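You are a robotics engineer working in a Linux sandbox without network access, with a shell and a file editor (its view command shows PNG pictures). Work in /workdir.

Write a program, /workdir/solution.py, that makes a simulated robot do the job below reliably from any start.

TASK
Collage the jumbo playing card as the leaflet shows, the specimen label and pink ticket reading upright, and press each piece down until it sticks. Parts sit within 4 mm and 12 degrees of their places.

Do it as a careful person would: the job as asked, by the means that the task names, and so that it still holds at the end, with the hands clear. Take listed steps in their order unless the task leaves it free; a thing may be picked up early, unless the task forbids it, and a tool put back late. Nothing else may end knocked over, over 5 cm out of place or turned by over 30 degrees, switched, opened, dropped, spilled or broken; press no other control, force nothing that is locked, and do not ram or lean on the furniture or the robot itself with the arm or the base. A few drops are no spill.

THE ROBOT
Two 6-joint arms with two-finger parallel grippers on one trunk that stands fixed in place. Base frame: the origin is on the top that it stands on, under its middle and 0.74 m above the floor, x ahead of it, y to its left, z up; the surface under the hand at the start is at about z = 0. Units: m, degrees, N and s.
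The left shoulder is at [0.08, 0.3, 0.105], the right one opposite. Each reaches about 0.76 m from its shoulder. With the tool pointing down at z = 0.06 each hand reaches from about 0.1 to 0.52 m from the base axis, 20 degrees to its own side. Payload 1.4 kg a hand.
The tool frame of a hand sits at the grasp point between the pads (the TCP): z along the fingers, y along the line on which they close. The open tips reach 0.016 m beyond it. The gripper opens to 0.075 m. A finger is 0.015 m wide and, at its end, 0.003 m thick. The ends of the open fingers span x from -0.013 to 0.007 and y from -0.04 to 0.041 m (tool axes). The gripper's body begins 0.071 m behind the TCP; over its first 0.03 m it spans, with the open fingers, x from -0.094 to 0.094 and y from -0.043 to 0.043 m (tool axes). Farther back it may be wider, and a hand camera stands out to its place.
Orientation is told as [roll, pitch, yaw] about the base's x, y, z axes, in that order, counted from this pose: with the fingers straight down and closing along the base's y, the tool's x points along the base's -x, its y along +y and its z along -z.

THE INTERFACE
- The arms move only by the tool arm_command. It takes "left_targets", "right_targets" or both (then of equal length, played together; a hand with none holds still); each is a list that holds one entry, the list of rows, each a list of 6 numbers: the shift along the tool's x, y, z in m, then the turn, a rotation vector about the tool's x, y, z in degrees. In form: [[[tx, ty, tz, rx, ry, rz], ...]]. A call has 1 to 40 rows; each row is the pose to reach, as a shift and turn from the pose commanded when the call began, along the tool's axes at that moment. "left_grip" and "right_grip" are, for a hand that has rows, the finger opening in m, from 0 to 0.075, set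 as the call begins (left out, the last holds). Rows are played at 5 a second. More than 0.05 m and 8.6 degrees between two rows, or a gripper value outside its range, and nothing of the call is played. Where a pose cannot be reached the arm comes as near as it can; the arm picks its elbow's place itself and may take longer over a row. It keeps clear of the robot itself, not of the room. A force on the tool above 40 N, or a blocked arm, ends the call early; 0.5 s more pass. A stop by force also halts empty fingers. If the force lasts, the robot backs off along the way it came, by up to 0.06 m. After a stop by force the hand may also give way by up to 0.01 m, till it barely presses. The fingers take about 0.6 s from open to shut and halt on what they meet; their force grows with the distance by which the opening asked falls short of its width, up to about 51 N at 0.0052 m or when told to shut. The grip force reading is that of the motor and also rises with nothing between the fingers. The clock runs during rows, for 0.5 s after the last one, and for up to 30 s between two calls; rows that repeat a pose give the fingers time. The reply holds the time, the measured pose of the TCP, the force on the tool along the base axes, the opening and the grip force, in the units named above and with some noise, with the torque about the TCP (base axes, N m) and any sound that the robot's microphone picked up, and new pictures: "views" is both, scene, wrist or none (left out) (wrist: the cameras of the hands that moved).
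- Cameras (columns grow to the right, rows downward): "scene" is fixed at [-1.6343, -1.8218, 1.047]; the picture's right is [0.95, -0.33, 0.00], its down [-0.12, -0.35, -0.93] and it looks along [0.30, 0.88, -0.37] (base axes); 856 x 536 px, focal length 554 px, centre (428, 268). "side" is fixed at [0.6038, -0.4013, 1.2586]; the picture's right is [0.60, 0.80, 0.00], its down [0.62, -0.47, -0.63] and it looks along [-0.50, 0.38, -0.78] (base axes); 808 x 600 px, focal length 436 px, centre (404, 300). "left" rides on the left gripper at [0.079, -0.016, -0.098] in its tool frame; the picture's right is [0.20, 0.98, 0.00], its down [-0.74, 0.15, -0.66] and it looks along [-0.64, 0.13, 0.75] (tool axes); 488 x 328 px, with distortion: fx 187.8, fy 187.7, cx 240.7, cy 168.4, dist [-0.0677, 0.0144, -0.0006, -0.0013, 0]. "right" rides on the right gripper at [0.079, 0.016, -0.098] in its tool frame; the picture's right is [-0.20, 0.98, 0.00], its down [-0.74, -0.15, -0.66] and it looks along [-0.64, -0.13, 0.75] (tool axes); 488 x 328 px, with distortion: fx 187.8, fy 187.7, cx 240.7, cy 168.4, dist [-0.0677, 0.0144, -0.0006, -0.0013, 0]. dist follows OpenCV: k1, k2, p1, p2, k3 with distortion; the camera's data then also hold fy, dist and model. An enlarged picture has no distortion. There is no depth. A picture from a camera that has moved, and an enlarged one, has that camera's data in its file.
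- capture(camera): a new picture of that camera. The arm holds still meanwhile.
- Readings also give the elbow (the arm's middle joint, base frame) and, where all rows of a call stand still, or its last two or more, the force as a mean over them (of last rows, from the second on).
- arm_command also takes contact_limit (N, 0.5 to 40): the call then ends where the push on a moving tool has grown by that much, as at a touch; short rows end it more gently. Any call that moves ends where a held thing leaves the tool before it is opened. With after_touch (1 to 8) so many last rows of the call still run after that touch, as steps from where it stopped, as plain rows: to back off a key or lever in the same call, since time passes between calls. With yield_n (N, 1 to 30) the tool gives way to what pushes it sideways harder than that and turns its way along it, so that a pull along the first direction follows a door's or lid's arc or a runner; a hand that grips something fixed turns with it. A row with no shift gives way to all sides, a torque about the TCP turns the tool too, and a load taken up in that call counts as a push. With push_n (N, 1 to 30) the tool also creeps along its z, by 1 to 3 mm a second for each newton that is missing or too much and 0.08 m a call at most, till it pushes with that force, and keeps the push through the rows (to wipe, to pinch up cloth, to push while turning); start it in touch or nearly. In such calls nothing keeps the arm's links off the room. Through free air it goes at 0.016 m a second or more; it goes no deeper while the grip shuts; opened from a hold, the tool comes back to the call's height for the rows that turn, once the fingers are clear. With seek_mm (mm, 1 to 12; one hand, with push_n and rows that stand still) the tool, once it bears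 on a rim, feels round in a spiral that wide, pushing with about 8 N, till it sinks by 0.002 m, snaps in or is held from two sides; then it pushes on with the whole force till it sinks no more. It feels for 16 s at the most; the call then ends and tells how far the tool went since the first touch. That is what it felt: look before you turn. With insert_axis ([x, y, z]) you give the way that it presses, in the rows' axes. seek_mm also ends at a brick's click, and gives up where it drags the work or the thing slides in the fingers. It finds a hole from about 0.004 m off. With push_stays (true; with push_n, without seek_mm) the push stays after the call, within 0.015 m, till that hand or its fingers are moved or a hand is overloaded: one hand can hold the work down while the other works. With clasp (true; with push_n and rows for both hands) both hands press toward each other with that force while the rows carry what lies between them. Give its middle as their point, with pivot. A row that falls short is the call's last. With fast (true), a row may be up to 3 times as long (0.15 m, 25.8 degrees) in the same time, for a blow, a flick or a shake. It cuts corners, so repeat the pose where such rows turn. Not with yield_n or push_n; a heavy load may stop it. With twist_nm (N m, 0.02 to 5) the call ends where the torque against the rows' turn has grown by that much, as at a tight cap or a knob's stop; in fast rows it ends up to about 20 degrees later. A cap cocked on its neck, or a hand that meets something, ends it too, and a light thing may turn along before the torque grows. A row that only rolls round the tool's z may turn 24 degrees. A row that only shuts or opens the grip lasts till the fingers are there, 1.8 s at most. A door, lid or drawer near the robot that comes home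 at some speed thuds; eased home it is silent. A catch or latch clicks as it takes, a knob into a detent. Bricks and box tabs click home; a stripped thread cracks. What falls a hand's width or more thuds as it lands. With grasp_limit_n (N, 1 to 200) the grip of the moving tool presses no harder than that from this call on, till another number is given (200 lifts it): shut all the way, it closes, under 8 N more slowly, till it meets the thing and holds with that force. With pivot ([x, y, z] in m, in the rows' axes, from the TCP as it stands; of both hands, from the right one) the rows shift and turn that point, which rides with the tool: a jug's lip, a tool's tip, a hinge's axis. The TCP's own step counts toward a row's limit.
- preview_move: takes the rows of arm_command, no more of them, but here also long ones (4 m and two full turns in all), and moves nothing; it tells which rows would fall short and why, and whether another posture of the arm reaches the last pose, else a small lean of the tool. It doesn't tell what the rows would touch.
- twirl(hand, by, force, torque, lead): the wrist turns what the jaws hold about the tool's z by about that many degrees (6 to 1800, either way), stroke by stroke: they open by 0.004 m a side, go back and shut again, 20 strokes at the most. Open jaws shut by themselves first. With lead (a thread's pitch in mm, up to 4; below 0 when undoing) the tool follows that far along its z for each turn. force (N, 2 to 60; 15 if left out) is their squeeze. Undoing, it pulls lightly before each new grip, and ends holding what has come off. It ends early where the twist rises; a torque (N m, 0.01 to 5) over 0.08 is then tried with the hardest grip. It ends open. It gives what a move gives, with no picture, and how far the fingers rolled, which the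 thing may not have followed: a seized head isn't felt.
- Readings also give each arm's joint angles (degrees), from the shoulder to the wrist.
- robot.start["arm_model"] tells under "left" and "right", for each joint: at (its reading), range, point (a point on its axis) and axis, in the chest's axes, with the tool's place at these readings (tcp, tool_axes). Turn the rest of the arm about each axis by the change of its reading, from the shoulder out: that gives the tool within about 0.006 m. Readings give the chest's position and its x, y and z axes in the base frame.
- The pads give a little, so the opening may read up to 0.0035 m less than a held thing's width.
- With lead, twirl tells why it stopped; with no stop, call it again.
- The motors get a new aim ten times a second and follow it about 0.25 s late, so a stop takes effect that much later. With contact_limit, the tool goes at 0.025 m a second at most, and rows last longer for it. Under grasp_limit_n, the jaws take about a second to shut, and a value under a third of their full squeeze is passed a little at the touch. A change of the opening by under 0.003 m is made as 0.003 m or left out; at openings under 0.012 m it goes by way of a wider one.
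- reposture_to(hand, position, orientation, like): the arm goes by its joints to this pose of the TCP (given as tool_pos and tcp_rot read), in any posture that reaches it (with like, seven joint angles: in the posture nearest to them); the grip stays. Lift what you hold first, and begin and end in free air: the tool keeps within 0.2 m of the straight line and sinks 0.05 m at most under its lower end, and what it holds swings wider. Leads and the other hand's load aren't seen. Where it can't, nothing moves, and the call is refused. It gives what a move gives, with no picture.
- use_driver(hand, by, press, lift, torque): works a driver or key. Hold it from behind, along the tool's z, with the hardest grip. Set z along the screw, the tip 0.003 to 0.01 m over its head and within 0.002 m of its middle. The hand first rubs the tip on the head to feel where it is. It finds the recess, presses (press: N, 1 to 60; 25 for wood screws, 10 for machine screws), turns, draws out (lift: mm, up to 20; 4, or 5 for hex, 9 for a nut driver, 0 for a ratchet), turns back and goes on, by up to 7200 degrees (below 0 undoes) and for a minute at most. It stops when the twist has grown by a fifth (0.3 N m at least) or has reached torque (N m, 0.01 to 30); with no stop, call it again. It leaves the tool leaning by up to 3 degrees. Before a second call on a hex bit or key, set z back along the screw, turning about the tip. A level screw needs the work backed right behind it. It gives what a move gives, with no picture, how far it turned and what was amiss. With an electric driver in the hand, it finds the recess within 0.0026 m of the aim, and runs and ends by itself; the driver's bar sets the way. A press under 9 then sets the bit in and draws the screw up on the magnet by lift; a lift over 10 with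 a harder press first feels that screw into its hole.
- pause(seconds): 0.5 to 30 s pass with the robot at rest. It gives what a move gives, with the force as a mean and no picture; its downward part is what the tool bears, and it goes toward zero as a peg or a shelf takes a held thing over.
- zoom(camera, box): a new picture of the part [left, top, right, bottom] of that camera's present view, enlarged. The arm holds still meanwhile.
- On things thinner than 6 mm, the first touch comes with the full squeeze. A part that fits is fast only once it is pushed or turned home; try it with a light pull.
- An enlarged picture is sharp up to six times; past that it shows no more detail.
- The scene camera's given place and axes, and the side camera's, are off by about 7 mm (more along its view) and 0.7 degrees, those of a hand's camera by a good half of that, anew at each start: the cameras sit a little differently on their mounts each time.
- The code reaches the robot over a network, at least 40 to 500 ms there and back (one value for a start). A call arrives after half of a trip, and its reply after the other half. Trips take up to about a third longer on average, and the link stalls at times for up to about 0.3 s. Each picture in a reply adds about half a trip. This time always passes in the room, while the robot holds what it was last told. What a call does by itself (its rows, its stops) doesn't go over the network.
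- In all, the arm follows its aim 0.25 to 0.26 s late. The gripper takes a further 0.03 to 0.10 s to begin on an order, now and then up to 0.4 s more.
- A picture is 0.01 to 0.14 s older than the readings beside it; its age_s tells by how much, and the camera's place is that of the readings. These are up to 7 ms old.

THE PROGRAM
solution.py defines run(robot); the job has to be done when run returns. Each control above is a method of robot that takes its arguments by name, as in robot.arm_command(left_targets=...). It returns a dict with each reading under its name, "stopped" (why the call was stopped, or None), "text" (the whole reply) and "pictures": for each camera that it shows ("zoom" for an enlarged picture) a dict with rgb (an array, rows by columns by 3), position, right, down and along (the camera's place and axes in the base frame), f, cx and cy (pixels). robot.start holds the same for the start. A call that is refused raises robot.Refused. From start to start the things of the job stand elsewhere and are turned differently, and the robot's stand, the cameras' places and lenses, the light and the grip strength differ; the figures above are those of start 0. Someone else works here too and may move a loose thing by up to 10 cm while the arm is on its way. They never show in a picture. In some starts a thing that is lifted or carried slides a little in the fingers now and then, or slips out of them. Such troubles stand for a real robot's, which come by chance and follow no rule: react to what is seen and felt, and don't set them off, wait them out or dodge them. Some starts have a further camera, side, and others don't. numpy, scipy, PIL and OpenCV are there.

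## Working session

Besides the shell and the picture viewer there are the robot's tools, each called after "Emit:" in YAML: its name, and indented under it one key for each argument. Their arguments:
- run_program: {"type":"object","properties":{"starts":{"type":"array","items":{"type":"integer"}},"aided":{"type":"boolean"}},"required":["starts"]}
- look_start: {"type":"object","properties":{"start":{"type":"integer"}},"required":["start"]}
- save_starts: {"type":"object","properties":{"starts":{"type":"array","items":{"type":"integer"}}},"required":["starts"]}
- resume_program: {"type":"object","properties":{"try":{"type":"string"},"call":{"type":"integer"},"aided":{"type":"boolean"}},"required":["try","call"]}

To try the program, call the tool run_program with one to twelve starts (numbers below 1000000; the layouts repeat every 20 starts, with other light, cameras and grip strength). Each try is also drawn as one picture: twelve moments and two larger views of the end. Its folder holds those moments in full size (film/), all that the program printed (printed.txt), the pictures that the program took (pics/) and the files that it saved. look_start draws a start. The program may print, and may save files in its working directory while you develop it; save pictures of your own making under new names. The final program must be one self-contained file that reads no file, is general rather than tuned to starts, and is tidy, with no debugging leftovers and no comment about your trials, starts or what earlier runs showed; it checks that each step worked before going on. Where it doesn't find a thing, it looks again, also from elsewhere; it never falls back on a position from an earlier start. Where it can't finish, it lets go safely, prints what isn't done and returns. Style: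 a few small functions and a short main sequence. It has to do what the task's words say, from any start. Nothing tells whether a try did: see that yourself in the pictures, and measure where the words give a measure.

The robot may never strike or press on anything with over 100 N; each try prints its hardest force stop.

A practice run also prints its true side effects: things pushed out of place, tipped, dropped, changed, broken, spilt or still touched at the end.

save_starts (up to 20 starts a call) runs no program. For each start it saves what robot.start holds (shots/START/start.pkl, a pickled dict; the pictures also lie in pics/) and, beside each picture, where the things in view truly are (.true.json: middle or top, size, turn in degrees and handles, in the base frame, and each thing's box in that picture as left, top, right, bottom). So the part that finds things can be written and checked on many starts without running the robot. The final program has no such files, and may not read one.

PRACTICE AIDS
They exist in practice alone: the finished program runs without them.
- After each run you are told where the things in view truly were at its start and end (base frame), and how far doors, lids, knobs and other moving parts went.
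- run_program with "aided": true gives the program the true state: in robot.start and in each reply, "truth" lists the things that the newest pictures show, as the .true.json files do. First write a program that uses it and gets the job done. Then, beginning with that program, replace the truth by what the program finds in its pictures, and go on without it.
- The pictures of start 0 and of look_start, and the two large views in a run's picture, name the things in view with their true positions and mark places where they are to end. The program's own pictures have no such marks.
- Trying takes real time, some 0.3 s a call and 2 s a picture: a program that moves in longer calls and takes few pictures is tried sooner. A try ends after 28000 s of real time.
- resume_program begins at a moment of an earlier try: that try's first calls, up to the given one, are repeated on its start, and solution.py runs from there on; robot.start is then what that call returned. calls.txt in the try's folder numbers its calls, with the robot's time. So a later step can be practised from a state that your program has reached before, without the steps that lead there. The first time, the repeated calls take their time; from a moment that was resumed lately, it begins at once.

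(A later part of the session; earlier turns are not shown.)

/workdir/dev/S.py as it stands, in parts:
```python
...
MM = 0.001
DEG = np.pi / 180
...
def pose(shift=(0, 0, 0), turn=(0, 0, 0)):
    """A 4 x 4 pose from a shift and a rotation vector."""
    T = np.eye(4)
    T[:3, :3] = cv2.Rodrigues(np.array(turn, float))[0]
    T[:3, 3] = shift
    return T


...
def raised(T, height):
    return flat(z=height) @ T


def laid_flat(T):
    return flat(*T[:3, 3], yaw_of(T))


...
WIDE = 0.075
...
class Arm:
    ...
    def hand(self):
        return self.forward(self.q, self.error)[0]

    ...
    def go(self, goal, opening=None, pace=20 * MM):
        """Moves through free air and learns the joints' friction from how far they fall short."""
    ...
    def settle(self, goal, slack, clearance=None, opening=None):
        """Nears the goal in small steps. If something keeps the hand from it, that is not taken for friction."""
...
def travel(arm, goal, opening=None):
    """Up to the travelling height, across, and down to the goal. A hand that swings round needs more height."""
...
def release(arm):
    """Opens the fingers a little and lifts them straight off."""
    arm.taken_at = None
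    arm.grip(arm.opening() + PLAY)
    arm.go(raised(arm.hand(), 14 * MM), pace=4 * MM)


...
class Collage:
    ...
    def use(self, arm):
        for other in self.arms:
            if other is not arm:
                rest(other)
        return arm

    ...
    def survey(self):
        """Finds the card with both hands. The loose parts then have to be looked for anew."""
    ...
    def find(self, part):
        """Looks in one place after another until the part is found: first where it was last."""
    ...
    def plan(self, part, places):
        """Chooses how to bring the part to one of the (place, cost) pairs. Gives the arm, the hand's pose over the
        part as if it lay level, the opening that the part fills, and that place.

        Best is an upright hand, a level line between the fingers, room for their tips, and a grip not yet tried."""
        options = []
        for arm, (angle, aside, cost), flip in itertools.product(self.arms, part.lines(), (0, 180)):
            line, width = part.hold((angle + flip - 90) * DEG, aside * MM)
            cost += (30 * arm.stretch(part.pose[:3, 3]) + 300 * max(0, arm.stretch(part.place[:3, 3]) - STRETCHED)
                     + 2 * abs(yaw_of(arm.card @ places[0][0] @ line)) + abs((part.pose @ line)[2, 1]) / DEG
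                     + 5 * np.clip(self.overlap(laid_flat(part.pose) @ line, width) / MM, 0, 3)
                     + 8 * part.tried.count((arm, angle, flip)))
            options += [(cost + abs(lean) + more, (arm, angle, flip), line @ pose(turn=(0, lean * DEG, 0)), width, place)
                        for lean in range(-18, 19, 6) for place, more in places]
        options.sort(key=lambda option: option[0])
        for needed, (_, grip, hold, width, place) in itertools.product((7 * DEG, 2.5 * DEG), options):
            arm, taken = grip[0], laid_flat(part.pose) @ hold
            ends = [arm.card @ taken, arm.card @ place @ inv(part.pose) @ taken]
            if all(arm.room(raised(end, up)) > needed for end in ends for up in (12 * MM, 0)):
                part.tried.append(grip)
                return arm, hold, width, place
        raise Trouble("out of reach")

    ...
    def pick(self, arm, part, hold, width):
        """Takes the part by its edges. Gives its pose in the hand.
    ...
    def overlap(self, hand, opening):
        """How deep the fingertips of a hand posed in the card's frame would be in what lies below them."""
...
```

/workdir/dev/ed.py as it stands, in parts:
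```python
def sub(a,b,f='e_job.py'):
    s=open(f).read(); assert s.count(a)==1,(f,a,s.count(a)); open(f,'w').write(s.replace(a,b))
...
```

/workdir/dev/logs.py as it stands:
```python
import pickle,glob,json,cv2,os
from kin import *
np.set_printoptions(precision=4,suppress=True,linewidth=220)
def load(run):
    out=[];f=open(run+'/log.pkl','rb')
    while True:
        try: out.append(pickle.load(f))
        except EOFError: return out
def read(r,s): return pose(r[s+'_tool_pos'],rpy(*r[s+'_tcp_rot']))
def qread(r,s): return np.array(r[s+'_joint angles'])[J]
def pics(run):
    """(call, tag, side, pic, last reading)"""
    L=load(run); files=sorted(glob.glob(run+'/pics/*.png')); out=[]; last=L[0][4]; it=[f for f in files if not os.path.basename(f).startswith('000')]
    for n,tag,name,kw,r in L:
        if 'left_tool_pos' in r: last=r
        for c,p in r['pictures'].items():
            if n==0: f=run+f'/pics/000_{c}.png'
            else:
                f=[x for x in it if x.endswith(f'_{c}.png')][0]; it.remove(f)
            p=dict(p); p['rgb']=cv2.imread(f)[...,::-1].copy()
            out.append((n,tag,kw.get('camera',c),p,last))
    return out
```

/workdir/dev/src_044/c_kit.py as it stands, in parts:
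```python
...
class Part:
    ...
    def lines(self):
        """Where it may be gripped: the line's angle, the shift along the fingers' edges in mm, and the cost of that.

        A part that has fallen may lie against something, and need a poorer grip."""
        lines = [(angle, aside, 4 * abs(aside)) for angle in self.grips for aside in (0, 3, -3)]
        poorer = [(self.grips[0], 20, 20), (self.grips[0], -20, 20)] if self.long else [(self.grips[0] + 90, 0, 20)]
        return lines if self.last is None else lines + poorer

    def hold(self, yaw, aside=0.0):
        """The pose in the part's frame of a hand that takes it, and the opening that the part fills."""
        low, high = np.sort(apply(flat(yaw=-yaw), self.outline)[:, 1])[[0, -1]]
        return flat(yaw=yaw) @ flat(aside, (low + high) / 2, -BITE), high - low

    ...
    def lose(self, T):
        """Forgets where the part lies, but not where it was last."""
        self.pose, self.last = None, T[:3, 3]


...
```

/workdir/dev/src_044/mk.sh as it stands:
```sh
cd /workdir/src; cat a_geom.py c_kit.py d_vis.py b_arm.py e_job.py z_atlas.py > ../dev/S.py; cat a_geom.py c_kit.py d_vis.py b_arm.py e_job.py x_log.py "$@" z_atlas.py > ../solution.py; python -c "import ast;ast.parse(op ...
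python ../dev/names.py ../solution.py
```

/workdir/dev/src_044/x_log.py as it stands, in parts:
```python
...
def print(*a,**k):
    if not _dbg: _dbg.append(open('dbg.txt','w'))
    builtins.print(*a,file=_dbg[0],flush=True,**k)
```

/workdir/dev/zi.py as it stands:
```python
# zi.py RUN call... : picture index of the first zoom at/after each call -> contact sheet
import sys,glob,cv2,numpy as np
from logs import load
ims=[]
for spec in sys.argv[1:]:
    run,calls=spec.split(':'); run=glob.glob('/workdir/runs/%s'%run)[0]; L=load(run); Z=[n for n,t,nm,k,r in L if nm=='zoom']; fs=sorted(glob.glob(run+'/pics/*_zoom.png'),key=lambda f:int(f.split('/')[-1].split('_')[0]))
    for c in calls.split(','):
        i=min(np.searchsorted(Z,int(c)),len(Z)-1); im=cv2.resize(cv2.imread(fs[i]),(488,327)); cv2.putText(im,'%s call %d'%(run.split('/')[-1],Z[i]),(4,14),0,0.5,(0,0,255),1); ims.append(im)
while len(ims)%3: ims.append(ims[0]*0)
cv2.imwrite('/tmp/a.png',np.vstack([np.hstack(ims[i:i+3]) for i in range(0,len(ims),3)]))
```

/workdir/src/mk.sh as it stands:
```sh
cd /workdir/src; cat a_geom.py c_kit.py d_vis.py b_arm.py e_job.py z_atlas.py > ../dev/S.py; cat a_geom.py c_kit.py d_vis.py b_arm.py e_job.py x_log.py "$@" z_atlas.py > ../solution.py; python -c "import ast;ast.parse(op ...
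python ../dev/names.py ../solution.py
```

View /tmp/a.png

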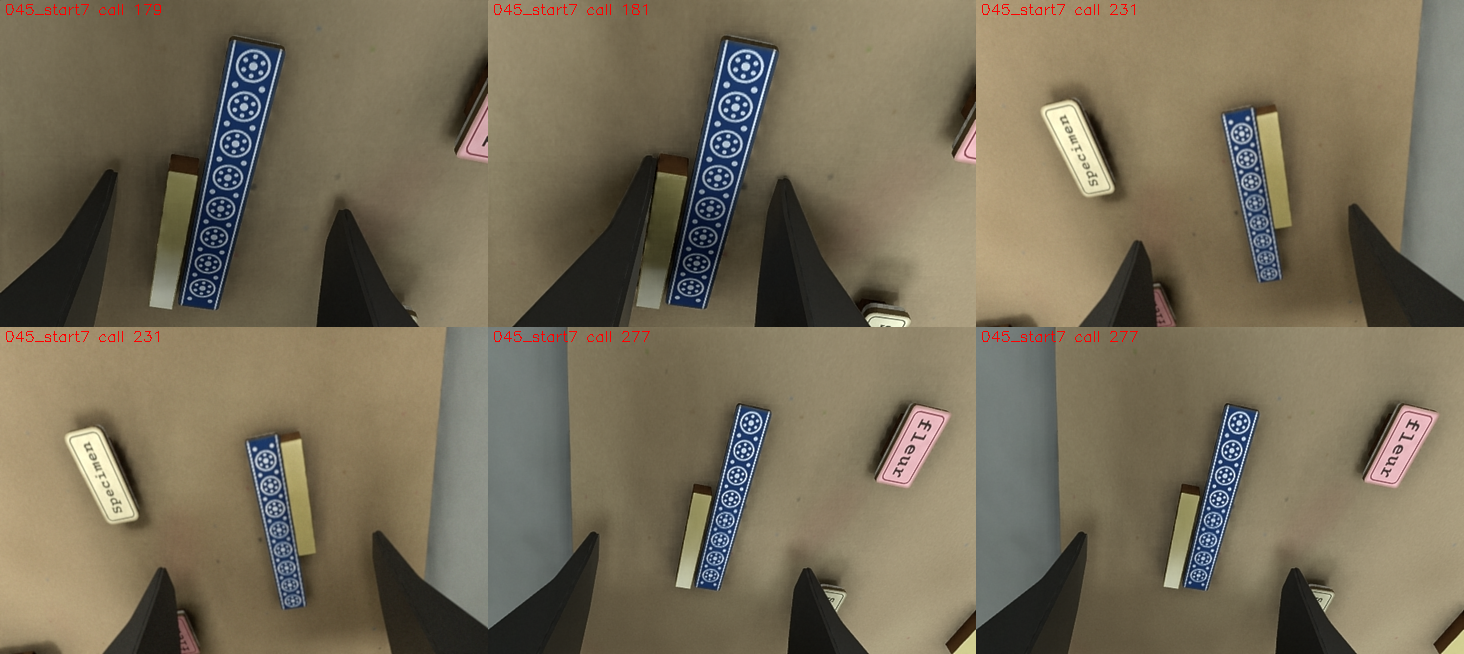

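```bash
cd /workdir/src; cat x_t8.py x_t12.py; cat ../dev/ed.py; cat ../dev/tr.sh
```

```text
DROPS={'sky panel':(0.55,30),'pink ticket':(0.9,30),'specimen label':(0.5,30),'leaf':(0.8,30),'cornflower':(0.08,25),'wing':(1.0,35),'white flower':(0.75,30),'yellow centre':(0.9,30)}
def hook(c):
    old=c.lay
    def lay(arm,part,held):
        if part.name in DROPS:
            f,h=DROPS.pop(part.name); a=arm.hand(); b=arm.card@part.place@inv(held); d=offset(a,b)
            g=turned(pose(d[:3]*f)@a,d[3:]*f,a[:3,3]+d[:3]*f); g[2,3]=h*MM
            travel(arm,g); arm.grip(arm.opening()+4*MM); arm.grip(0); arm.adrift=True
            print('DROPPED at',(inv(arm.card)@arm.hand())[:3,3]*1e3,'call',arm.robot.n); raise Trouble('slip')
        old(arm,part,held)
    c.lay=lay
def tip_out(c,part,spot):
    c.find(part); g,hold,width,_=c.plan(part,[(part.pose,0)]); w=1 if g.side=='left' else -1
    for lean in (16,10,5):
        h=laid_flat(hold)@pose(turn=(0,lean*DEG,0))
        if g.room(g.card@laid_flat(part.pose)@h)>5*DEG: hold=h; break
    travel(c.use(g),raised(g.card@laid_flat(part.pose)@hold,22*MM),WIDE); c.pick(g,part,hold,width)
    p=apply(g.card,np.array([*spot,0.16])); G=pose(p,(-w*100*DEG,0,0))@flat(yaw=-w*90*DEG)
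    G=max((turned(G,(0,0,w*a*DEG),p) for a in (0,15,30,45)),key=g.room)
    travel(g,G); g.taken_at=None; g.grip(WIDE); part.lose(flat(*spot)); part.tried=[]
    g.go(raised(g.hand(),30*MM)); print('HOOK dropped',part.name,spot,'call',g.robot.n)
def hook(c):
    old=c.add; seed=int(abs(c.arms[0].robot.start['left_tool_pos'][0])*1e5); rng=np.random.default_rng(seed)
    def add(part):
        if rng.random()<0.5:
            try:
                if c.arms[-1].card is None: c.survey()
                spot=[(0.06,-0.09),(-0.06,-0.09),(0,-0.1),(0.07,0.05),(-0.07,0.05),(0,0.02)][rng.integers(6)]
                tip_out(c,part,spot)
            except Trouble as e: print('HOOK TROUBLE',e)
        return old(part)
    c.add=add
def sub(a,b,f='e_job.py'):
    s=open(f).read(); assert s.count(a)==1,(f,a,s.count(a)); open(f,'w').write(s.replace(a,b))
def between(a,b,new,f='e_job.py'):
    s=open(f).read(); i=s.index(a); j=s.index(b,i); open(f,'w').write(s[:i]+new+s[j:])
# troubles of runs with this prefix
for r in /workdir/runs/$1_*; do echo "== $(basename $r): $(grep -E '^Not|^All' $r/dbg.txt | cut -c1-60)"; grep -nE "TROUBLE|DROPPED|CUT" $r/dbg.txt | cut -c1-140; done
```

```bash
cd /workdir/src; PYTHONPATH=../dev python - <<'E'
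from ed import *
sub("""        poorer = [(self.grips[0], 20, 20), (self.grips[0], -20, 20)] if self.long else [(self.grips[0] + 90, 0, 20)]
        return lines if self.last is None else lines + poorer
""","""        ends = [(self.grips[0], aside, 10 + abs(aside) / 2) for aside in (20, -20, 31, -31)]
        return lines if self.last is None else lines + (ends if self.long else [(self.grips[0] + 90, 0, 20)])
""",'c_kit.py')
sub("""                     + 5 * np.clip(self.overlap(laid_flat(part.pose) @ line, width) / MM, 0, 3)
                     + 8 * part.tried.count((arm, angle, flip)))
            options += [(cost + abs(lean) + more, (arm, angle, flip), line @ pose(turn=(0, lean * DEG, 0)), width, place)
""","""                     + 12 * np.clip(self.overlap(laid_flat(part.pose) @ line, width) / MM, 1, 4)
                     + 10 * part.tried.count(grip))
            options += [(cost + abs(lean) + more, grip, line @ pose(turn=(0, lean * DEG, 0)), width, place)
""")
sub("""            line, width = part.hold((angle + flip - 90) * DEG, aside * MM)
""","""            line, width = part.hold((angle + flip - 90) * DEG, aside * MM)
            grip = arm, angle, flip, round(aside / 10)
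""")
E
cat > x_t14.py <<'E'
def beside(c,part,rng):
    c.find(part); g,hold,width,_=c.plan(part,[(part.pose,0)])
    travel(c.use(g),raised(g.card@laid_flat(part.pose)@hold,22*MM),WIDE); T0=part.pose; held=c.pick(g,part,hold,width)
    s=rng.choice([-1,1]); along=rng.choice([0,0.5,1])*rng.choice([-1,1])*part.radius*0.5
    side=s*(width*0.8+rng.uniform(-2,1)*MM)
    goal=g.hand()@hold.__class__(hold.shape,buffer=np.eye(4))
    d=g.hand()[:3,:3]@np.array([along,side,0]); d[2]=0
    g.go(raised(g.hand(),8*MM),pace=4*MM); g.settle(pose(d)@raised(g.hand(),-4*MM),1.5*MM)
    part.lose(inv(g.card)@g.hand()); release(g); part.tried=[]
    print('HOOK dropped',part.name,along*1e3,side*1e3,'call',g.robot.n)
def hook(c):
    old=c.add; seed=int(abs(c.arms[0].robot.start['left_tool_pos'][0])*1e5); rng=np.random.default_rng(seed)
    def add(part):
        if rng.random()<0.8:
            try:
                if c.arms[-1].card is None: c.survey()
                beside(c,part,rng)
            except Trouble as e: print('HOOK TROUBLE',e)
        return old(part)
    c.add=add
E
sed -i '/goal=g.hand()@hold/d' x_t14.py; sh mk.sh x_t14.py
```

```text
(no output)
```

Emit:
run_program:
  starts: [7,2,5,11]

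```text
start 7: the program ran to its end; ended at 681 s after 438 calls; force stops 0; side effects: none; picture: runs/048_start7/film.png
truly, at the start (base frame, m): sky panel middle [0.385, 0.06, 0.02], turned -90.0 degrees; blue script strip middle [0.385, 0.15, 0.02], turned -90.0 degrees; finch cutout middle [0.4, -0.204, 0.02], turned -90.0 degrees; large cornflower middle [0.4, -0.285, 0.02], turned -90.0 degrees; wing cutout middle [0.31, -0.205, 0.02], turned -70.0 degrees; small white flower middle [0.31, -0.275, 0.02], turned -90.0 degrees; yellow flower center middle [0.31, -0.34, 0.02], turned -90.0 degrees; king of clubs card middle [0.315, -0.08, 0.011], turned -90.0 degrees; collage project board middle [0.315, -0.08, 0.009], turned -90.0 degrees; collage leaflet middle [0.585, -0.08, 0.133], turned -90.0 degrees
truly, at the end (base frame, m): sky panel middle [0.387, 0.015, 0.012], turned -90.0 degrees; blue script strip middle [0.385, 0.15, 0.02], turned -90.0 degrees; finch cutout middle [0.4, -0.204, 0.02], turned -90.0 degrees; large cornflower middle [0.4, -0.285, 0.02], turned -90.0 degrees; wing cutout middle [0.31, -0.205, 0.02], turned -71.0 degrees; small white flower middle [0.31, -0.275, 0.02], turned -90.0 degrees; yellow flower center middle [0.31, -0.34, 0.02], turned -90.0 degrees; king of clubs card middle [0.315, -0.08, 0.011], turned -90.0 degrees; collage project board middle [0.315, -0.08, 0.009], turned -90.0 degrees

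start 2: the program ran to its end; ended at 1818 s after 1062 calls; force stops 0; side effects: none; picture: runs/048_start2/film.png
truly, at the start (base frame, m): sky panel middle [0.385, 0.26, 0.02], turned -90.0 degrees; blue script strip middle [0.385, 0.35, 0.02], turned -90.0 degrees; lace border middle [0.215, 0.285, 0.02], turned -90.0 degrees; specimen label middle [0.28, 0.26, 0.02], turned -90.0 degrees; finch cutout middle [0.4, -0.004, 0.02], turned -90.0 degrees; large cornflower middle [0.4, -0.085, 0.02], turned -90.0 degrees; leaf cutout middle [0.215, -0.005, 0.02], turned -90.0 degrees; leaf cutout middle [0.215, -0.075, 0.02], turned -90.0 degrees; bird number label middle [0.24, 0.4, 0.02], turned 0.0 degrees; small white flower middle [0.31, -0.075, 0.02], turned -90.0 degrees; king of clubs card middle [0.315, 0.12, 0.011], turned -90.0 degrees; collage project board middle [0.315, 0.12, 0.009], turned -90.0 degrees; collage leaflet middle [0.581, 0.107, 0.133], turned -89.0 degrees
truly, at the end (base frame, m): sky panel middle [0.328, 0.112, 0.014], turned -90.0 degrees; blue script strip middle [0.321, 0.151, 0.014], turned -90.0 degrees; lace border middle [0.26, 0.12, 0.014], turned -90.0 degrees; specimen label middle [0.276, 0.142, 0.014], turned -90.0 degrees; pink ticket middle [0.276, 0.107, 0.014], turned -90.0 degrees; bird number label middle [0.245, 0.39, 0.016], turned -1.0 degrees; king of clubs card middle [0.315, 0.12, 0.011], turned -90.0 degrees; collage project board middle [0.315, 0.12, 0.009], turned -90.0 degrees; collage leaflet middle [0.59, 0.113, 0.133], turned -89.0 degrees

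start 5: the program ran to its end; ended at 2609 s after 1280 calls; force stops 0; side effects: none; picture: runs/048_start5/film.png
truly, at the start (base frame, m): sky panel middle [0.435, 0.11, 0.02], turned -90.0 degrees; blue script strip middle [0.435, 0.2, 0.02], turned -90.0 degrees; lace border middle [0.265, 0.135, 0.02], turned -90.0 degrees; specimen label middle [0.33, 0.11, 0.02], turned -90.0 degrees; pink ticket middle [0.33, 0.19, 0.02], turned -90.0 degrees; finch cutout middle [0.45, -0.154, 0.02], turned -90.0 degrees; large cornflower middle [0.45, -0.235, 0.02], turned -90.0 degrees; bird number label middle [0.29, 0.25, 0.02], turned 0.0 degrees; wing cutout middle [0.36, -0.155, 0.02], turned -70.0 degrees; small white flower middle [0.36, -0.225, 0.02], turned -90.0 degrees; yellow flower center middle [0.36, -0.29, 0.02], turned -90.0 degrees; king of clubs card middle [0.365, -0.03, 0.011], turned -90.0 degrees; collage project board middle [0.365, -0.03, 0.009], turned -90.0 degrees; collage leaflet middle [0.629, -0.036, 0.133], turned -90.0 degrees
truly, at the end (base frame, m): sky panel middle [0.377, -0.038, 0.014], turned -90.0 degrees; blue script strip middle [0.37, 0.003, 0.014], turned -90.0 degrees; lace border middle [0.31, -0.029, 0.014], turned -90.0 degrees; specimen label middle [0.326, -0.009, 0.014], turned -90.0 degrees; pink ticket middle [0.326, -0.044, 0.014], turned -90.0 degrees; finch cutout middle [0.401, -0.038, 0.018], turned -89.0 degrees; large cornflower middle [0.365, -0.039, 0.018], turned -90.0 degrees; leaf cutout middle [0.343, -0.051, 0.018], turned -82.0 degrees; leaf cutout middle [0.342, -0.025, 0.018], turned -98.0 degrees; bird number label middle [0.381, 0.002, 0.018], turned 0.0 degrees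; wing cutout middle [0.401, -0.04, 0.022], turned 130.0 degrees; small white flower middle [0.367, -0.038, 0.022], turned -90.0 degrees; yellow flower center middle [0.365, -0.037, 0.026], turned -90.0 degrees; king of clubs card middle [0.364, -0.03, 0.011], turned -90.0 degrees; collage project board middle [0.365, -0.03, 0.009], turned -90.0 degrees

start 11: the program ran to its end; ended at 3160 s after 1642 calls; force stops 0; side effects: none; picture: runs/048_start11/film.png
truly, at the start (base frame, m): sky panel middle [0.385, 0.16, 0.02], turned -90.0 degrees; blue script strip middle [0.385, 0.25, 0.02], turned -90.0 degrees; lace border middle [0.215, 0.185, 0.02], turned -90.0 degrees; finch cutout middle [0.4, -0.104, 0.02], turned -90.0 degrees; large cornflower middle [0.4, -0.185, 0.02], turned -90.0 degrees; small white flower middle [0.31, -0.175, 0.02], turned -90.0 degrees; king of clubs card middle [0.315, 0.02, 0.011], turned -90.0 degrees; collage project board middle [0.315, 0.02, 0.009], turned -90.0 degrees; collage leaflet middle [0.585, 0.02, 0.133], turned -90.0 degrees
truly, at the end (base frame, m): sky panel middle [0.329, 0.011, 0.014], turned -90.0 degrees; blue script strip middle [0.322, 0.051, 0.014], turned -90.0 degrees; lace border middle [0.261, 0.02, 0.014], turned -90.0 degrees; finch cutout middle [0.352, 0.01, 0.018], turned -89.0 degrees; large cornflower middle [0.317, 0.013, 0.018], turned -90.0 degrees; small white flower middle [0.31, -0.176, 0.02], turned -90.0 degrees; yellow flower center middle [0.31, -0.241, 0.02], turned -90.0 degrees; king of clubs card middle [0.316, 0.019, 0.011], turned -90.0 degrees; collage project board middle [0.315, 0.019, 0.009], turned -90.0 degrees
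```

```bash
cd /workdir/dev; sh tr.sh 048; grep -n "HOOK dropped" ../runs/048_*/dbg.txt | cut -c9-110 | awk '{print}' | head -40
```

```text
== 048_start11: Not done: number label, white flower, yellow centre
65:TROUBLE lace border the grip missed call 110
103:TROUBLE script strip the grip missed call 201
116:TROUBLE script strip the grip missed call 243
129:TROUBLE script strip the grip missed call 285
142:TROUBLE script strip the grip missed call 329
155:TROUBLE script strip the grip missed call 373
236:TROUBLE leaf it lies askew call 534
328:TROUBLE finch the grip missed call 736
341:TROUBLE finch the grip missed call 778
373:TROUBLE wing it is not where it should be call 853
377:TROUBLE wing it is not where it should be call 862
382:TROUBLE wing it is not where it should be call 871
392:TROUBLE wing the grip missed call 885
395:TROUBLE wing it is not where it should be call 889
446:TROUBLE number label it is not to be seen call 1021
473:TROUBLE number label it is not to be seen call 1098
501:TROUBLE number label it is not to be seen call 1176
529:TROUBLE number label it is not to be seen call 1254
558:TROUBLE number label it is not to be seen call 1333
586:TROUBLE number label it is not to be seen call 1411
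612:TROUBLE number label it is not to be seen call 1487
641:TROUBLE number label it is not to be seen call 1566
667:TROUBLE number label it is not to be seen call 1642
== 048_start2: Not done: number label, white flower, yellow centre
45:TROUBLE sky panel the grip missed call 95
58:TROUBLE sky panel the grip missed call 137
71:TROUBLE sky panel the grip missed call 179
84:TROUBLE sky panel the grip missed call 223
96:CUT stopped in row 3 (left hand): the held thing left the tool; the commanded pose is now the measured one t: 452.9
105:TROUBLE sky panel stopped in row 3 (left hand): the held thing left the tool; the commanded pose is now the measured one call 270
119:TROUBLE sky panel the grip missed call 326
155:TROUBLE lace border the grip missed call 416
195:TROUBLE script strip the grip missed call 523
208:TROUBLE script strip the grip missed call 565
243:CUT stopped in row 6 (left hand): the held thing left the tool; the commanded pose is now the measured one t: 1037.8
252:TROUBLE pink ticket stopped in row 6 (left hand): the held thing left the tool; the commanded pose is now the measured one call 634
407:TROUBLE number label it is not where it should be call 1005
411:TROUBLE number label it is not where it should be call 1012
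415:TROUBLE number label it is not where it should be call 1019
419:TROUBLE number label it is not where it should be call 1026
423:TROUBLE number label it is not where it should be call 1033
427:TROUBLE number label it is not where it should be call 1040
431:TROUBLE number label it is not where it should be call 1047
435:TROUBLE number label it is not where it should be call 1054
439:TROUBLE number label it is not where it should be call 1061
== 048_start5: All pieces are in their places and pressed down.
36:TROUBLE sky panel the grip missed call 83
49:TROUBLE sky panel the grip missed call 133
62:TROUBLE sky panel the grip missed call 176
75:TROUBLE sky panel the grip missed call 220
88:TROUBLE sky panel the grip missed call 266
128:TROUBLE lace border the grip missed call 393
250:TROUBLE leaf the grip missed call 718
263:TROUBLE leaf the grip missed call 760
354:TROUBLE wing the grip missed call 964
366:TROUBLE wing the grip missed call 983
378:TROUBLE wing the grip missed call 1002
390:TROUBLE wing the grip missed call 1021
421:TROUBLE wing it lies askew call 1117
== 048_start7: Not done: sky panel, lace border, script strip, pink ticket,
35:TROUBLE sky panel the grip missed call 80
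48:TROUBLE sky panel the grip missed call 124
61:TROUBLE sky panel the grip missed call 166
74:TROUBLE sky panel the grip missed call 211
87:TROUBLE sky panel the grip missed call 256
100:TROUBLE sky panel the grip missed call 300
113:TROUBLE sky panel the grip missed call 345
126:TROUBLE sky panel the grip missed call 390
139:TROUBLE sky panel the grip missed call 435
048_start11/dbg.txt:32:HOOK dropped sky panel 12.619429464123963 42.980476485656794 call 51
048_start11/dbg.txt:55:HOOK dropped lace border 10.111874208078342 -9.908419966613955 call 97
048_start11/dbg.txt:89:HOOK dropped script strip -0.0 -11.886234434733824 call 155
048_start11/dbg.txt:192:HOOK dropped specimen label 9.100137361600648 25.48047613973647 call 448
048_start11/dbg.txt:217:HOOK dropped leaf -6.25 8.072889473965681 call 502
048_start11/dbg.txt:264:HOOK dropped leaf 0.0 9.694199647511613 call 582
048_start11/dbg.txt:289:HOOK dropped cornflower -0.0 26.281647086093088 call 636
048_start11/dbg.txt:314:HOOK dropped finch 0.0 32.27524210206074 call 690
048_start11/dbg.txt:364:HOOK dropped wing 2.5 -7.789262599582984 call 825
048_start11/dbg.txt:418:HOOK dropped number label 9.962429422585638 9.006611572574501 call 942
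048_start2/dbg.txt:31:HOOK dropped sky panel 0.0 -45.53475283962376 call 49
048_start2/dbg.txt:141:HOOK dropped lace border 10.111874208078342 -9.572840098578787 call 370
048_start2/dbg.txt:181:HOOK dropped script strip 8.826451721954866 -10.208279479806748 call 477
048_start2/dbg.txt:230:HOOK dropped pink ticket 3.633610463437159 -19.153990415925005 call 609
048_start2/dbg.txt:277:HOOK dropped specimen label 0.0 26.690535973377862 call 697
048_start2/dbg.txt:335:HOOK dropped cornflower -8.250000000000002 -26.835271096598873 call 832
048_start2/dbg.txt:359:HOOK dropped finch -0.0 32.04963353719406 call 913
048_start2/dbg.txt:403:HOOK dropped number label 4.981214711292819 -8.986600388309661 call 997
048_start5/dbg.txt:22:HOOK dropped sky panel -0.0 -44.336971463561746 call 37
048_start5/dbg.txt:114:HOOK dropped lace border -0.0 8.691899111791328 call 347
048_start5/dbg.txt:171:HOOK dropped pink ticket 7.267220926874318 -20.435682955985538 call 526
048_start5/dbg.txt:236:HOOK dropped leaf 0.0 7.691299877958917 call 672
048_start5/dbg.txt:285:HOOK dropped cornflower 4.125000000000001 26.31288778768911 call 804
048_start5/dbg.txt:313:HOOK dropped finch 5.00156225593564 -31.01579401147776 call 875
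048_start5/dbg.txt:340:HOOK dropped wing 0.0 -8.48481053985537 call 944
048_start5/dbg.txt:458:HOOK dropped white flower 2.8750000000000004 18.362424437967924 call 1194
048_start7/dbg.txt:21:HOOK dropped sky panel -0.0 -45.64645238793988 call 33
```

```bash
cd /workdir/runs; sed -n 8,75p 048_start7/dbg.txt | grep -v "pick gap\|like" | cut -c1-130; sed -n 22,48p 048_start7/dbg.txt | cut -c1-130; cd ../dev; python zi.py 048_start7:72,78,122,164,209,254
```

```text
  spot lace border  0.92 0.98 [215.6  83.4  10.2] -88.5 0.4
  spot script strip  0.82 0.98 [384.2 152.8  10.3] -88.6 0.1
  spot pink ticket  0.73 0.99 [279.2 140.1  10.3] -88.6 0.3
  spot specimen label  0.77 0.99 [281.2  60.1  10.1] -88.8 0.5
  spot finch  0.48 0.14 [275.  -13.9   8.8] -151.3 1.2
  spot number label  0.60 0.97 [237.7 198.8  10.4] 1.5 0.1
  spot white flower  0.47 0.02 [372.8 -45.8   8.9] 37.1 2.9
   grip 55.4 56.00000000000001 12.4
HOOK dropped sky panel -0.0 -45.64645238793988 call 33
  spot sky panel  0.95 0.98 [387.   13.    2.1] -88.7 0.5
sky panel right [ 0.  0. 90.] call 38 
   grip 0.0 56.00000000000001 9.2
sky panel: the grip missed
TROUBLE sky panel the grip missed call 80
sky panel right [ 0.  0. 90.] call 82 
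   grip 0.0 56.00000000000001 0.1
sky panel: the grip missed
TROUBLE sky panel the grip missed call 124
sky panel right [ 0.  0. 90.] call 126 
   grip 0.0 56.00000000000001 39.2
sky panel: the grip missed
TROUBLE sky panel the grip missed call 166
sky panel left [ 0.  0. 90.] call 168 
   grip 0.0 56.00000000000001 39.5
sky panel: the grip missed
TROUBLE sky panel the grip missed call 211
sky panel right [ 0.  0. 90.] call 213 
  spot sky panel  0.95 0.98 [387.   13.    2.1] -88.7 0.5
sky panel right [ 0.  0. 90.] call 38 
   like 0.96   loose [386.7  14.4   3.5] -92.6 tilt 0.2 moved [-4.7  6.7  1.4]
   like 0.96   loose [385.9  14.8   3.6] -92.5 tilt 0.3 moved [-0.8  0.3  0.1]
   pick gap [-1.   0.6 -9.2]
   like 0.96   loose [385.4  15.8   3. ] -92.4 tilt 0.3 moved [-0.5  1.  -0.6]
   pick gap [-1.5  0.3 -8.8]
   like 0.96   loose [385.2  15.9   3. ] -92.3 tilt 0.3 moved [-0.2  0.1 -0. ]
   pick gap [-1.4  0.2 -8.8]
   like 0.96   loose [385.2  16.    3. ] -92.4 tilt 0.3 moved [-0.  0. -0.]
   pick gap [-1.5  0.2 -8.9]
   grip 0.0 56.00000000000001 9.2
sky panel: the grip missed
TROUBLE sky panel the grip missed call 80
sky panel right [ 0.  0. 90.] call 82 
   like 0.95   loose [385.7  15.1   3.7] -92.3 tilt 0.4 moved [ 0.5 -0.9  0.8]
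   like 0.96   loose [386.7  14.2   3.5] -92.5 tilt 0.4 moved [ 1.  -0.9 -0.2]
   pick gap [  1.2   0.1 -10.4]
   like 0.96   loose [386.  15.   3.] -92.3 tilt 0.2 moved [-0.7  0.8 -0.6]
   pick gap [ 1.5  0.  -9.2]
   like 0.96   loose [385.7  15.1   3.1] -92.3 tilt 0.3 moved [-0.3  0.2  0.1]
   pick gap [ 1.4  0.  -9.4]
   like 0.96   loose [385.7  15.5   3. ] -92.3 tilt 0.2 moved [-0.   0.3 -0. ]
   pick gap [ 1.4 -0.  -9.3]
   grip 0.0 56.00000000000001 0.1
sky panel: the grip missed
TROUBLE sky panel the grip missed call 124
```

View /tmp/a.png

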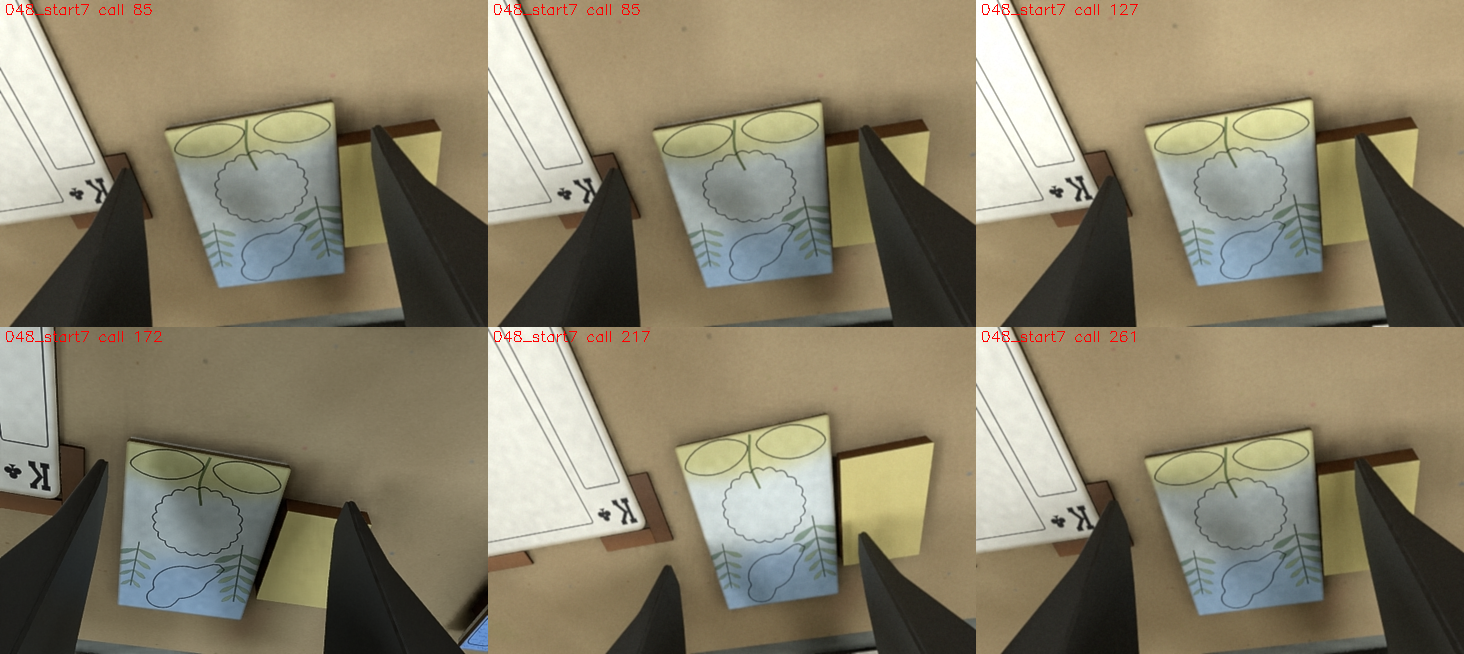

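```bash
cd /workdir/runs; sed -n 403,412p 048_start2/dbg.txt | cut -c1-130; echo; sed -n 364,396p 048_start11/dbg.txt | cut -c1-130;  sed -n 418,424p 048_start11/dbg.txt | cut -c1-130; cd ../dev; python zi.py 048_start2:1001,1004 048_start11:852,883,944,946 048_start5:962,981,1113
```

```text
HOOK dropped number label 4.981214711292819 -8.986600388309661 call 997
  spot number label  0.43 0.87 [246.1 387.6  -1.1] -8.6 29.8
number label left [  0. -18.   0.] call 1002 
   again 0.35 0.25   like 0.35number label: it is not where it should be
TROUBLE number label it is not where it should be call 1005
  spot number label  0.44 0.88 [246.  388.1  -1. ] -8.3 28.8
number label left [  0. -18.   0.] call 1009 
   again 0.34 0.26   like 0.34number label: it is not where it should be
TROUBLE number label it is not where it should be call 1012
  spot number label  0.43 0.87 [246.2 387.5  -1.2] -8.9 31.1

HOOK dropped wing 2.5 -7.789262599582984 call 825
  spot wing  0.50 0.97 [ 303.  -117.5    5.1] -82.4 32.8
wing right [  0.   0. 180.] call 830 
   like 0.97   loose [ 304.8 -118.9    4.4] -51.1 tilt 48.7 moved [ 1.8 -1.4 -0.7]
   again 0.22 0.95   like 0.95   loose [ 304.6 -119.4    4.2] -40.4 tilt 76.7 moved [-0.1 -0.5 -0.2]
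   pick gap [ 1.  -1.  -8.8]
   again 0.35 0.93   like 0.93   loose [ 305.  -120.1    5.5] -35.2 tilt 88.4 moved [ 0.4 -0.8  1.3]
   pick gap [ 0.3 -1.6 -4. ]
   again 0.35 0.17   like 0.35wing: it is not where it should be
TROUBLE wing it is not where it should be call 853
  spot wing  0.44 0.97 [ 304.  -117.9    5.6] -86.6 32.9
wing right [ 0. 12.  0.] call 859 
   again 0.22 0.19   like 0.22wing: it is not where it should be
TROUBLE wing it is not where it should be call 862
  spot wing  0.45 0.97 [ 303.9 -118.     4.7] -88.0 34.4
wing right [  0.   0. 180.] call 866 
   like 0.96   loose [ 306.2 -118.4    2.3] -55.7 tilt 46.2 moved [ 2.3 -0.4 -2.5]
   again 0.26 0.38   like 0.38wing: it is not where it should be
TROUBLE wing it is not where it should be call 871
  spot wing  0.44 0.97 [ 303.8 -118.1    5.1] -87.8 34.6
wing right [ 0.  0. 90.] call 877 
   like 0.97   loose [ 302.8 -118.3    7.3] -92.8 tilt 24.6 moved [-1.1 -0.2  2.2]
   like 0.97   loose [ 304.6 -117.9    4.1] -94.5 tilt 29.2 moved [ 1.8  0.4 -3.2]
   pick gap [  2.4   0.5 -11. ]
   like 0.97   loose [ 305.2 -118.4    3.2] -96.4 tilt 33.4 moved [ 0.7 -0.5 -0.9]
   pick gap [ 1.1 -0.1  0. ]
   grip 13.299999999999999 20.0 11.8
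wing: the grip missed
TROUBLE wing the grip missed call 885
wing right [ 14.1 -14.1  89.2] call 887 
   again 0.24 0.18   like 0.24wing: it is not where it should be
TROUBLE wing it is not where it should be call 889
  spot wing  0.53 0.97 [260.8 -89.3   1.4] -111.2 1.3
HOOK dropped number label 9.962429422585638 9.006611572574501 call 942
  spot number label  0.22 0.47 [249.6 311.    1.6] -1.5 3.7
  spot number label  0.27 0.26 [235.1 306.    5.1] 83.6 0.3
  spot number label  0.22 0.44 [249.4 311.3   2.1] -0.5 3.0
  spot number label back 0.31 0.21 [247.5 304.2   6. ] -3.0 0.0
  spot number label  0.35 0.54 [278.4  46.    8.7] 86.4 19.6
  spot number label  0.23 0.21 [293.3  21.5   6.4] -87.4 0.4
```

View /tmp/a.png

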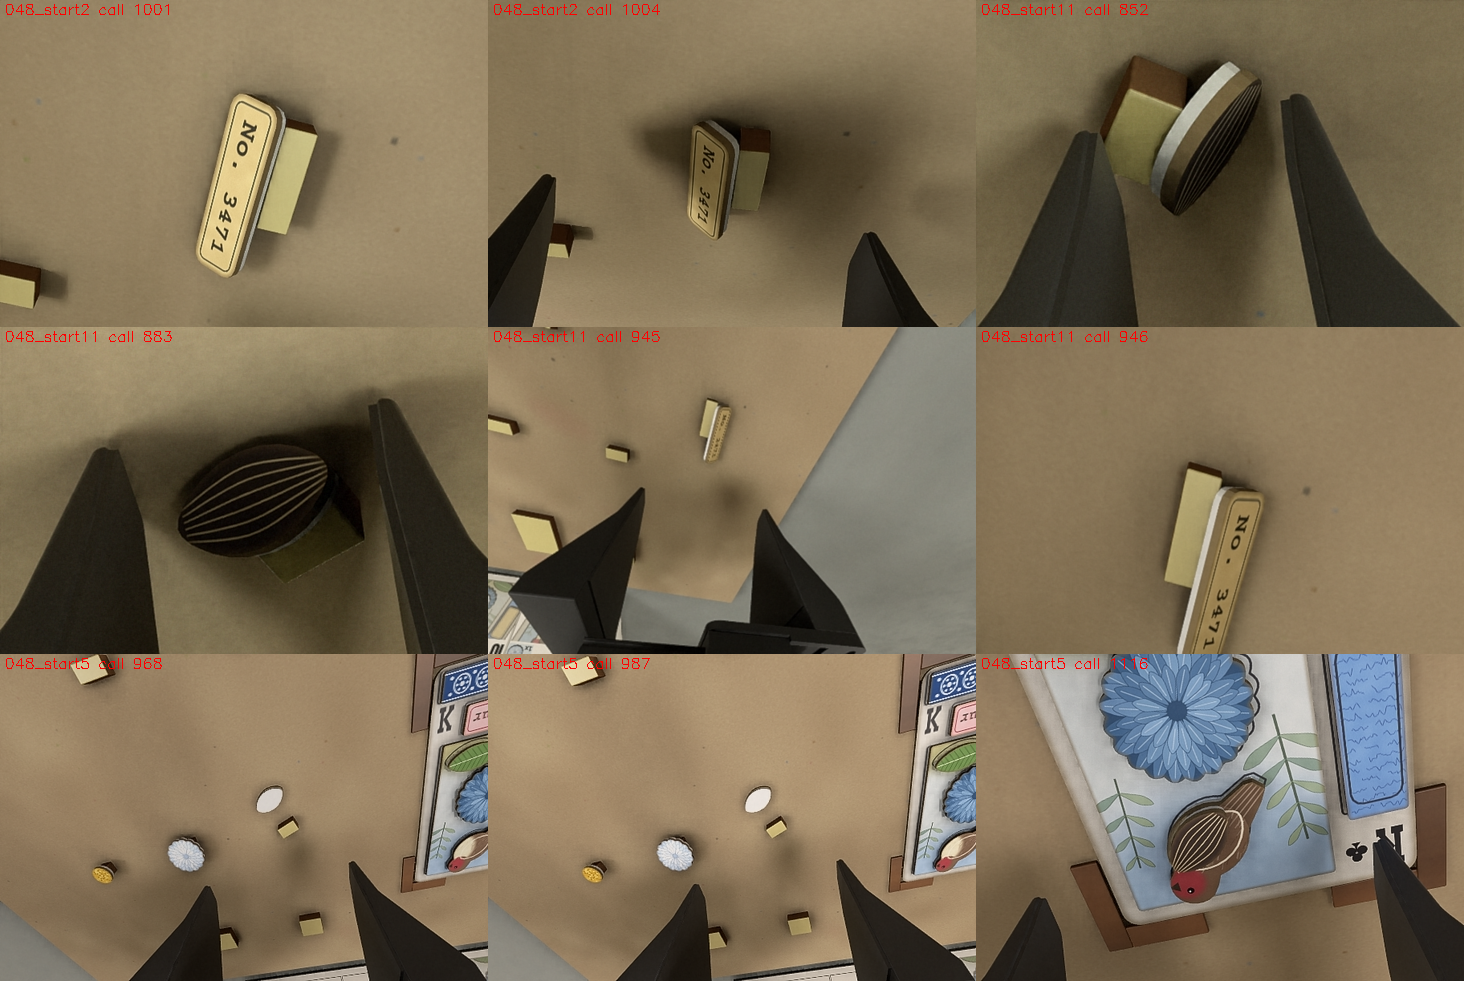

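```bash
cd /workdir/runs; for r in *; do [ -f $r/dbg.txt ] || continue; grep -q "HOOK\|DROPPED\|SHOVE" $r/dbg.txt && continue; n=$(grep -c CHECK $r/dbg.txt); t=$(grep TROUBLE $r/dbg.txt | cut -c9-75 | head -3 | tr '\n' '|'); echo "$r checks=$n $t"; done | awk '{ if (NF>2) print; else k++ } END {print k, "without trouble"}' | cut -c1-220
```

```text
020_start0 checks=18 wing the card is not where it lay|wing it is not to be seen|wing it is not to be seen|
021_start12 checks=18 wing it has slipped away|wing it is not to be seen|wing it is not to be seen|
022_start23 checks=17 finch the hand does not get to it|finch the press did not bear on it|
022_start26 checks=27 leaf it lies askew|
022_start28 checks=27 leaf it lies askew|
026_start42 checks=0 sky panel the playing card is not to be seen call 34|sky panel the playing card is not to be seen call 65|sky panel the playing card is not to be seen call 96|
026_start50 checks=26 finch the grip missed call 340|finch stopped in row 4 (right hand): the held thing left the tool; |
026_start51 checks=26 finch the grip missed call 354|finch stopped in row 4 (right hand): the held thing left the tool; |
026_start63 checks=27 leaf the card is not where it lay call 264|wing it lies askew call 480|
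027_start41 checks=26 finch stopped in row 6 (right hand): the held thing left the tool; |
027_start44 checks=27 leaf it lies askew call 243|
027_start55 checks=8 specimen label stopped in row 5 (left hand): the held thing left th|specimen label it is not where it should be call 190|specimen label it is not to be seen call 279|
027_start62 checks=26 leaf stopped in row 8 (left hand): the held thing left the tool; th|leaf it is not where it should be call 252|leaf it is not where it should be call 257|
027_start63 checks=27 leaf stopped in row 3 (left hand): the held thing left the tool; th|leaf it lies askew call 279|
027_start83 checks=27 leaf it lies askew call 267|
041_start9 checks=5 leaf the card is not where it lay call 137|leaf out of reach call 229|leaf out of reach call 278|
043_start34 checks=28 leaf it lies askew call 284|leaf it lies askew call 314|
044_start49 checks=26 sky panel stopped in row 6 (left hand): the held thing left the too|
046_start37 checks=0  0.00 0.11   like 0.11TROUBLE script strip it is not where it shoul| 0.00 0.13   like 0.13TROUBLE sky panel it is not where it should b| 0.00 0.14   like 0.14TROUBLE lace border it is not where it sh
38 without trouble
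```

```bash
cd /workdir/runs; for r in 026_start50 026_start51 027_start41 027_start55 027_start62 027_start63 044_start49 048_start2; do echo "== $r"; grep -n "left the tool" $r/dbg.txt | grep TROUBLE | while IFS=: read n rest; do sed -n "$((n-14)),$((n+3))p" $r/dbg.txt | grep "loose\|tool_pos\|spot\|TROUBLE" | cut -c1-110 | tail -5; done; done
```

```text
== 026_start50
TROUBLE finch the grip missed call 340
left_tool_pos: [0.299, 0.4398, 0.1233]
TROUBLE finch stopped in row 4 (right hand): the held thing left the tool; the commanded pose is now the measu
  spot finch 0.91 0.97 [401.3 -49.3   5.1] -90.9 0.3
   like 0.97   loose [399.5 -52.3   5.3] -91.1 tilt 0.0 moved [-1.8 -3.   0.2]
== 026_start51
TROUBLE finch the grip missed call 354
left_tool_pos: [0.3, 0.4417, 0.1192]
TROUBLE finch stopped in row 4 (right hand): the held thing left the tool; the commanded pose is now the measu
  spot finch 0.92 0.97 [ 401.  -110.     7.8] -89.8 0.7
   like 0.97   loose [ 401.4 -114.8    9. ] -89.6 tilt 0.1 moved [ 0.5 -4.9  1.1]
== 027_start41
   like 0.97   loose [ 451.1 -104.6    7.7] -89.3 tilt 0.1 moved [ 0.   0.4 -0.1]
   like 0.96   loose [ 451.2 -104.2    7.6] -89.3 tilt 0.1 moved [ 0.1  0.4 -0.1]
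left_tool_pos: [0.2975, 0.4385, 0.1225]
TROUBLE finch stopped in row 6 (right hand): the held thing left the tool; the commanded pose is now the measu
left_tool_pos: [0.2974, 0.4384, 0.1224]
== 027_start55
left_tool_pos: [0.28, 0.2061, 0.0577]
TROUBLE specimen label stopped in row 5 (left hand): the held thing left the tool; the commanded pose is now t
  spot specimen label 0.84 0.39 [289.2 208.7   4.7] -88.9 1.4
  spot specimen label 0.29 0.21 [345.4 210.4   3.1] 93.2 2.9
  spot specimen label 0.41 0.18 [346.4 196.7  -8.4] 164.6 14.5
== 027_start62
left_tool_pos: [0.2999, 0.1111, 0.0572]
TROUBLE leaf stopped in row 8 (left hand): the held thing left the tool; the commanded pose is now the measure
  spot leaf 0.34 0.03 [346.  157.3   6.7] 10.1 3.8
  spot leaf 0.33 0.07 [337.4 158.9   3.6] -4.2 3.2
  spot leaf 0.32 0.97 [296.  136.5   7.1] -98.8 2.8
== 027_start63
   like 0.98   loose [260.2 -73.3  14.5] -91.7 tilt 0.1 moved [-0.4  0.2 -0.4]
left_tool_pos: [0.2599, -0.0701, 0.0589]
TROUBLE leaf stopped in row 3 (left hand): the held thing left the tool; the commanded pose is now the measure
  spot leaf 0.92 0.98 [266.6 -48.3  10. ] -89.5 5.5
   like 0.98   loose [264.  -72.9  14.6] -93.1 tilt 0.0 moved [  3.9 -12.2   4.5]
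== 044_start49
   like 0.96   loose [435.4 159.5   9.1] -89.5 tilt 0.1 moved [0.6 0.2 0.2]
   like 0.96   loose [435.2 159.8   8.8] -89.5 tilt 0.1 moved [-0.2  0.3 -0.3]
left_tool_pos: [0.4003, 0.0554, 0.0582]
TROUBLE sky panel stopped in row 6 (left hand): the held thing left the tool; the commanded pose is now the me
left_tool_pos: [0.3976, 0.0572, 0.1014]
== 048_start2
   like 0.97   loose [385.7 214.5   1. ] -91.4 tilt 0.2 moved [0.3 0.6 0.3]
left_tool_pos: [0.4097, 0.213, 0.0527]
TROUBLE sky panel stopped in row 3 (left hand): the held thing left the tool; the commanded pose is now the me
  spot sky panel  0.95 0.98 [385.2 213.8   1.7] -91.9 0.4
   like 0.97   loose [385.3 213.    1.2] -92.0 tilt 0.3 moved [ 0.1 -0.8 -0.5]
   like 0.98   loose [283.7 321.8   1.8] -92.0 tilt 0.0 moved [-0.2  0.8  0.1]
left_tool_pos: [0.2849, 0.3214, 0.0583]
TROUBLE pink ticket stopped in row 6 (left hand): the held thing left the tool; the commanded pose is now the 
  spot pink ticket  0.69 0.99 [286.4 319.1   1.7] -92.2 0.1
   like 0.99   loose [287.2 321.4   1.8] -92.0 tilt 0.0 moved [0.8 2.3 0.1]
```

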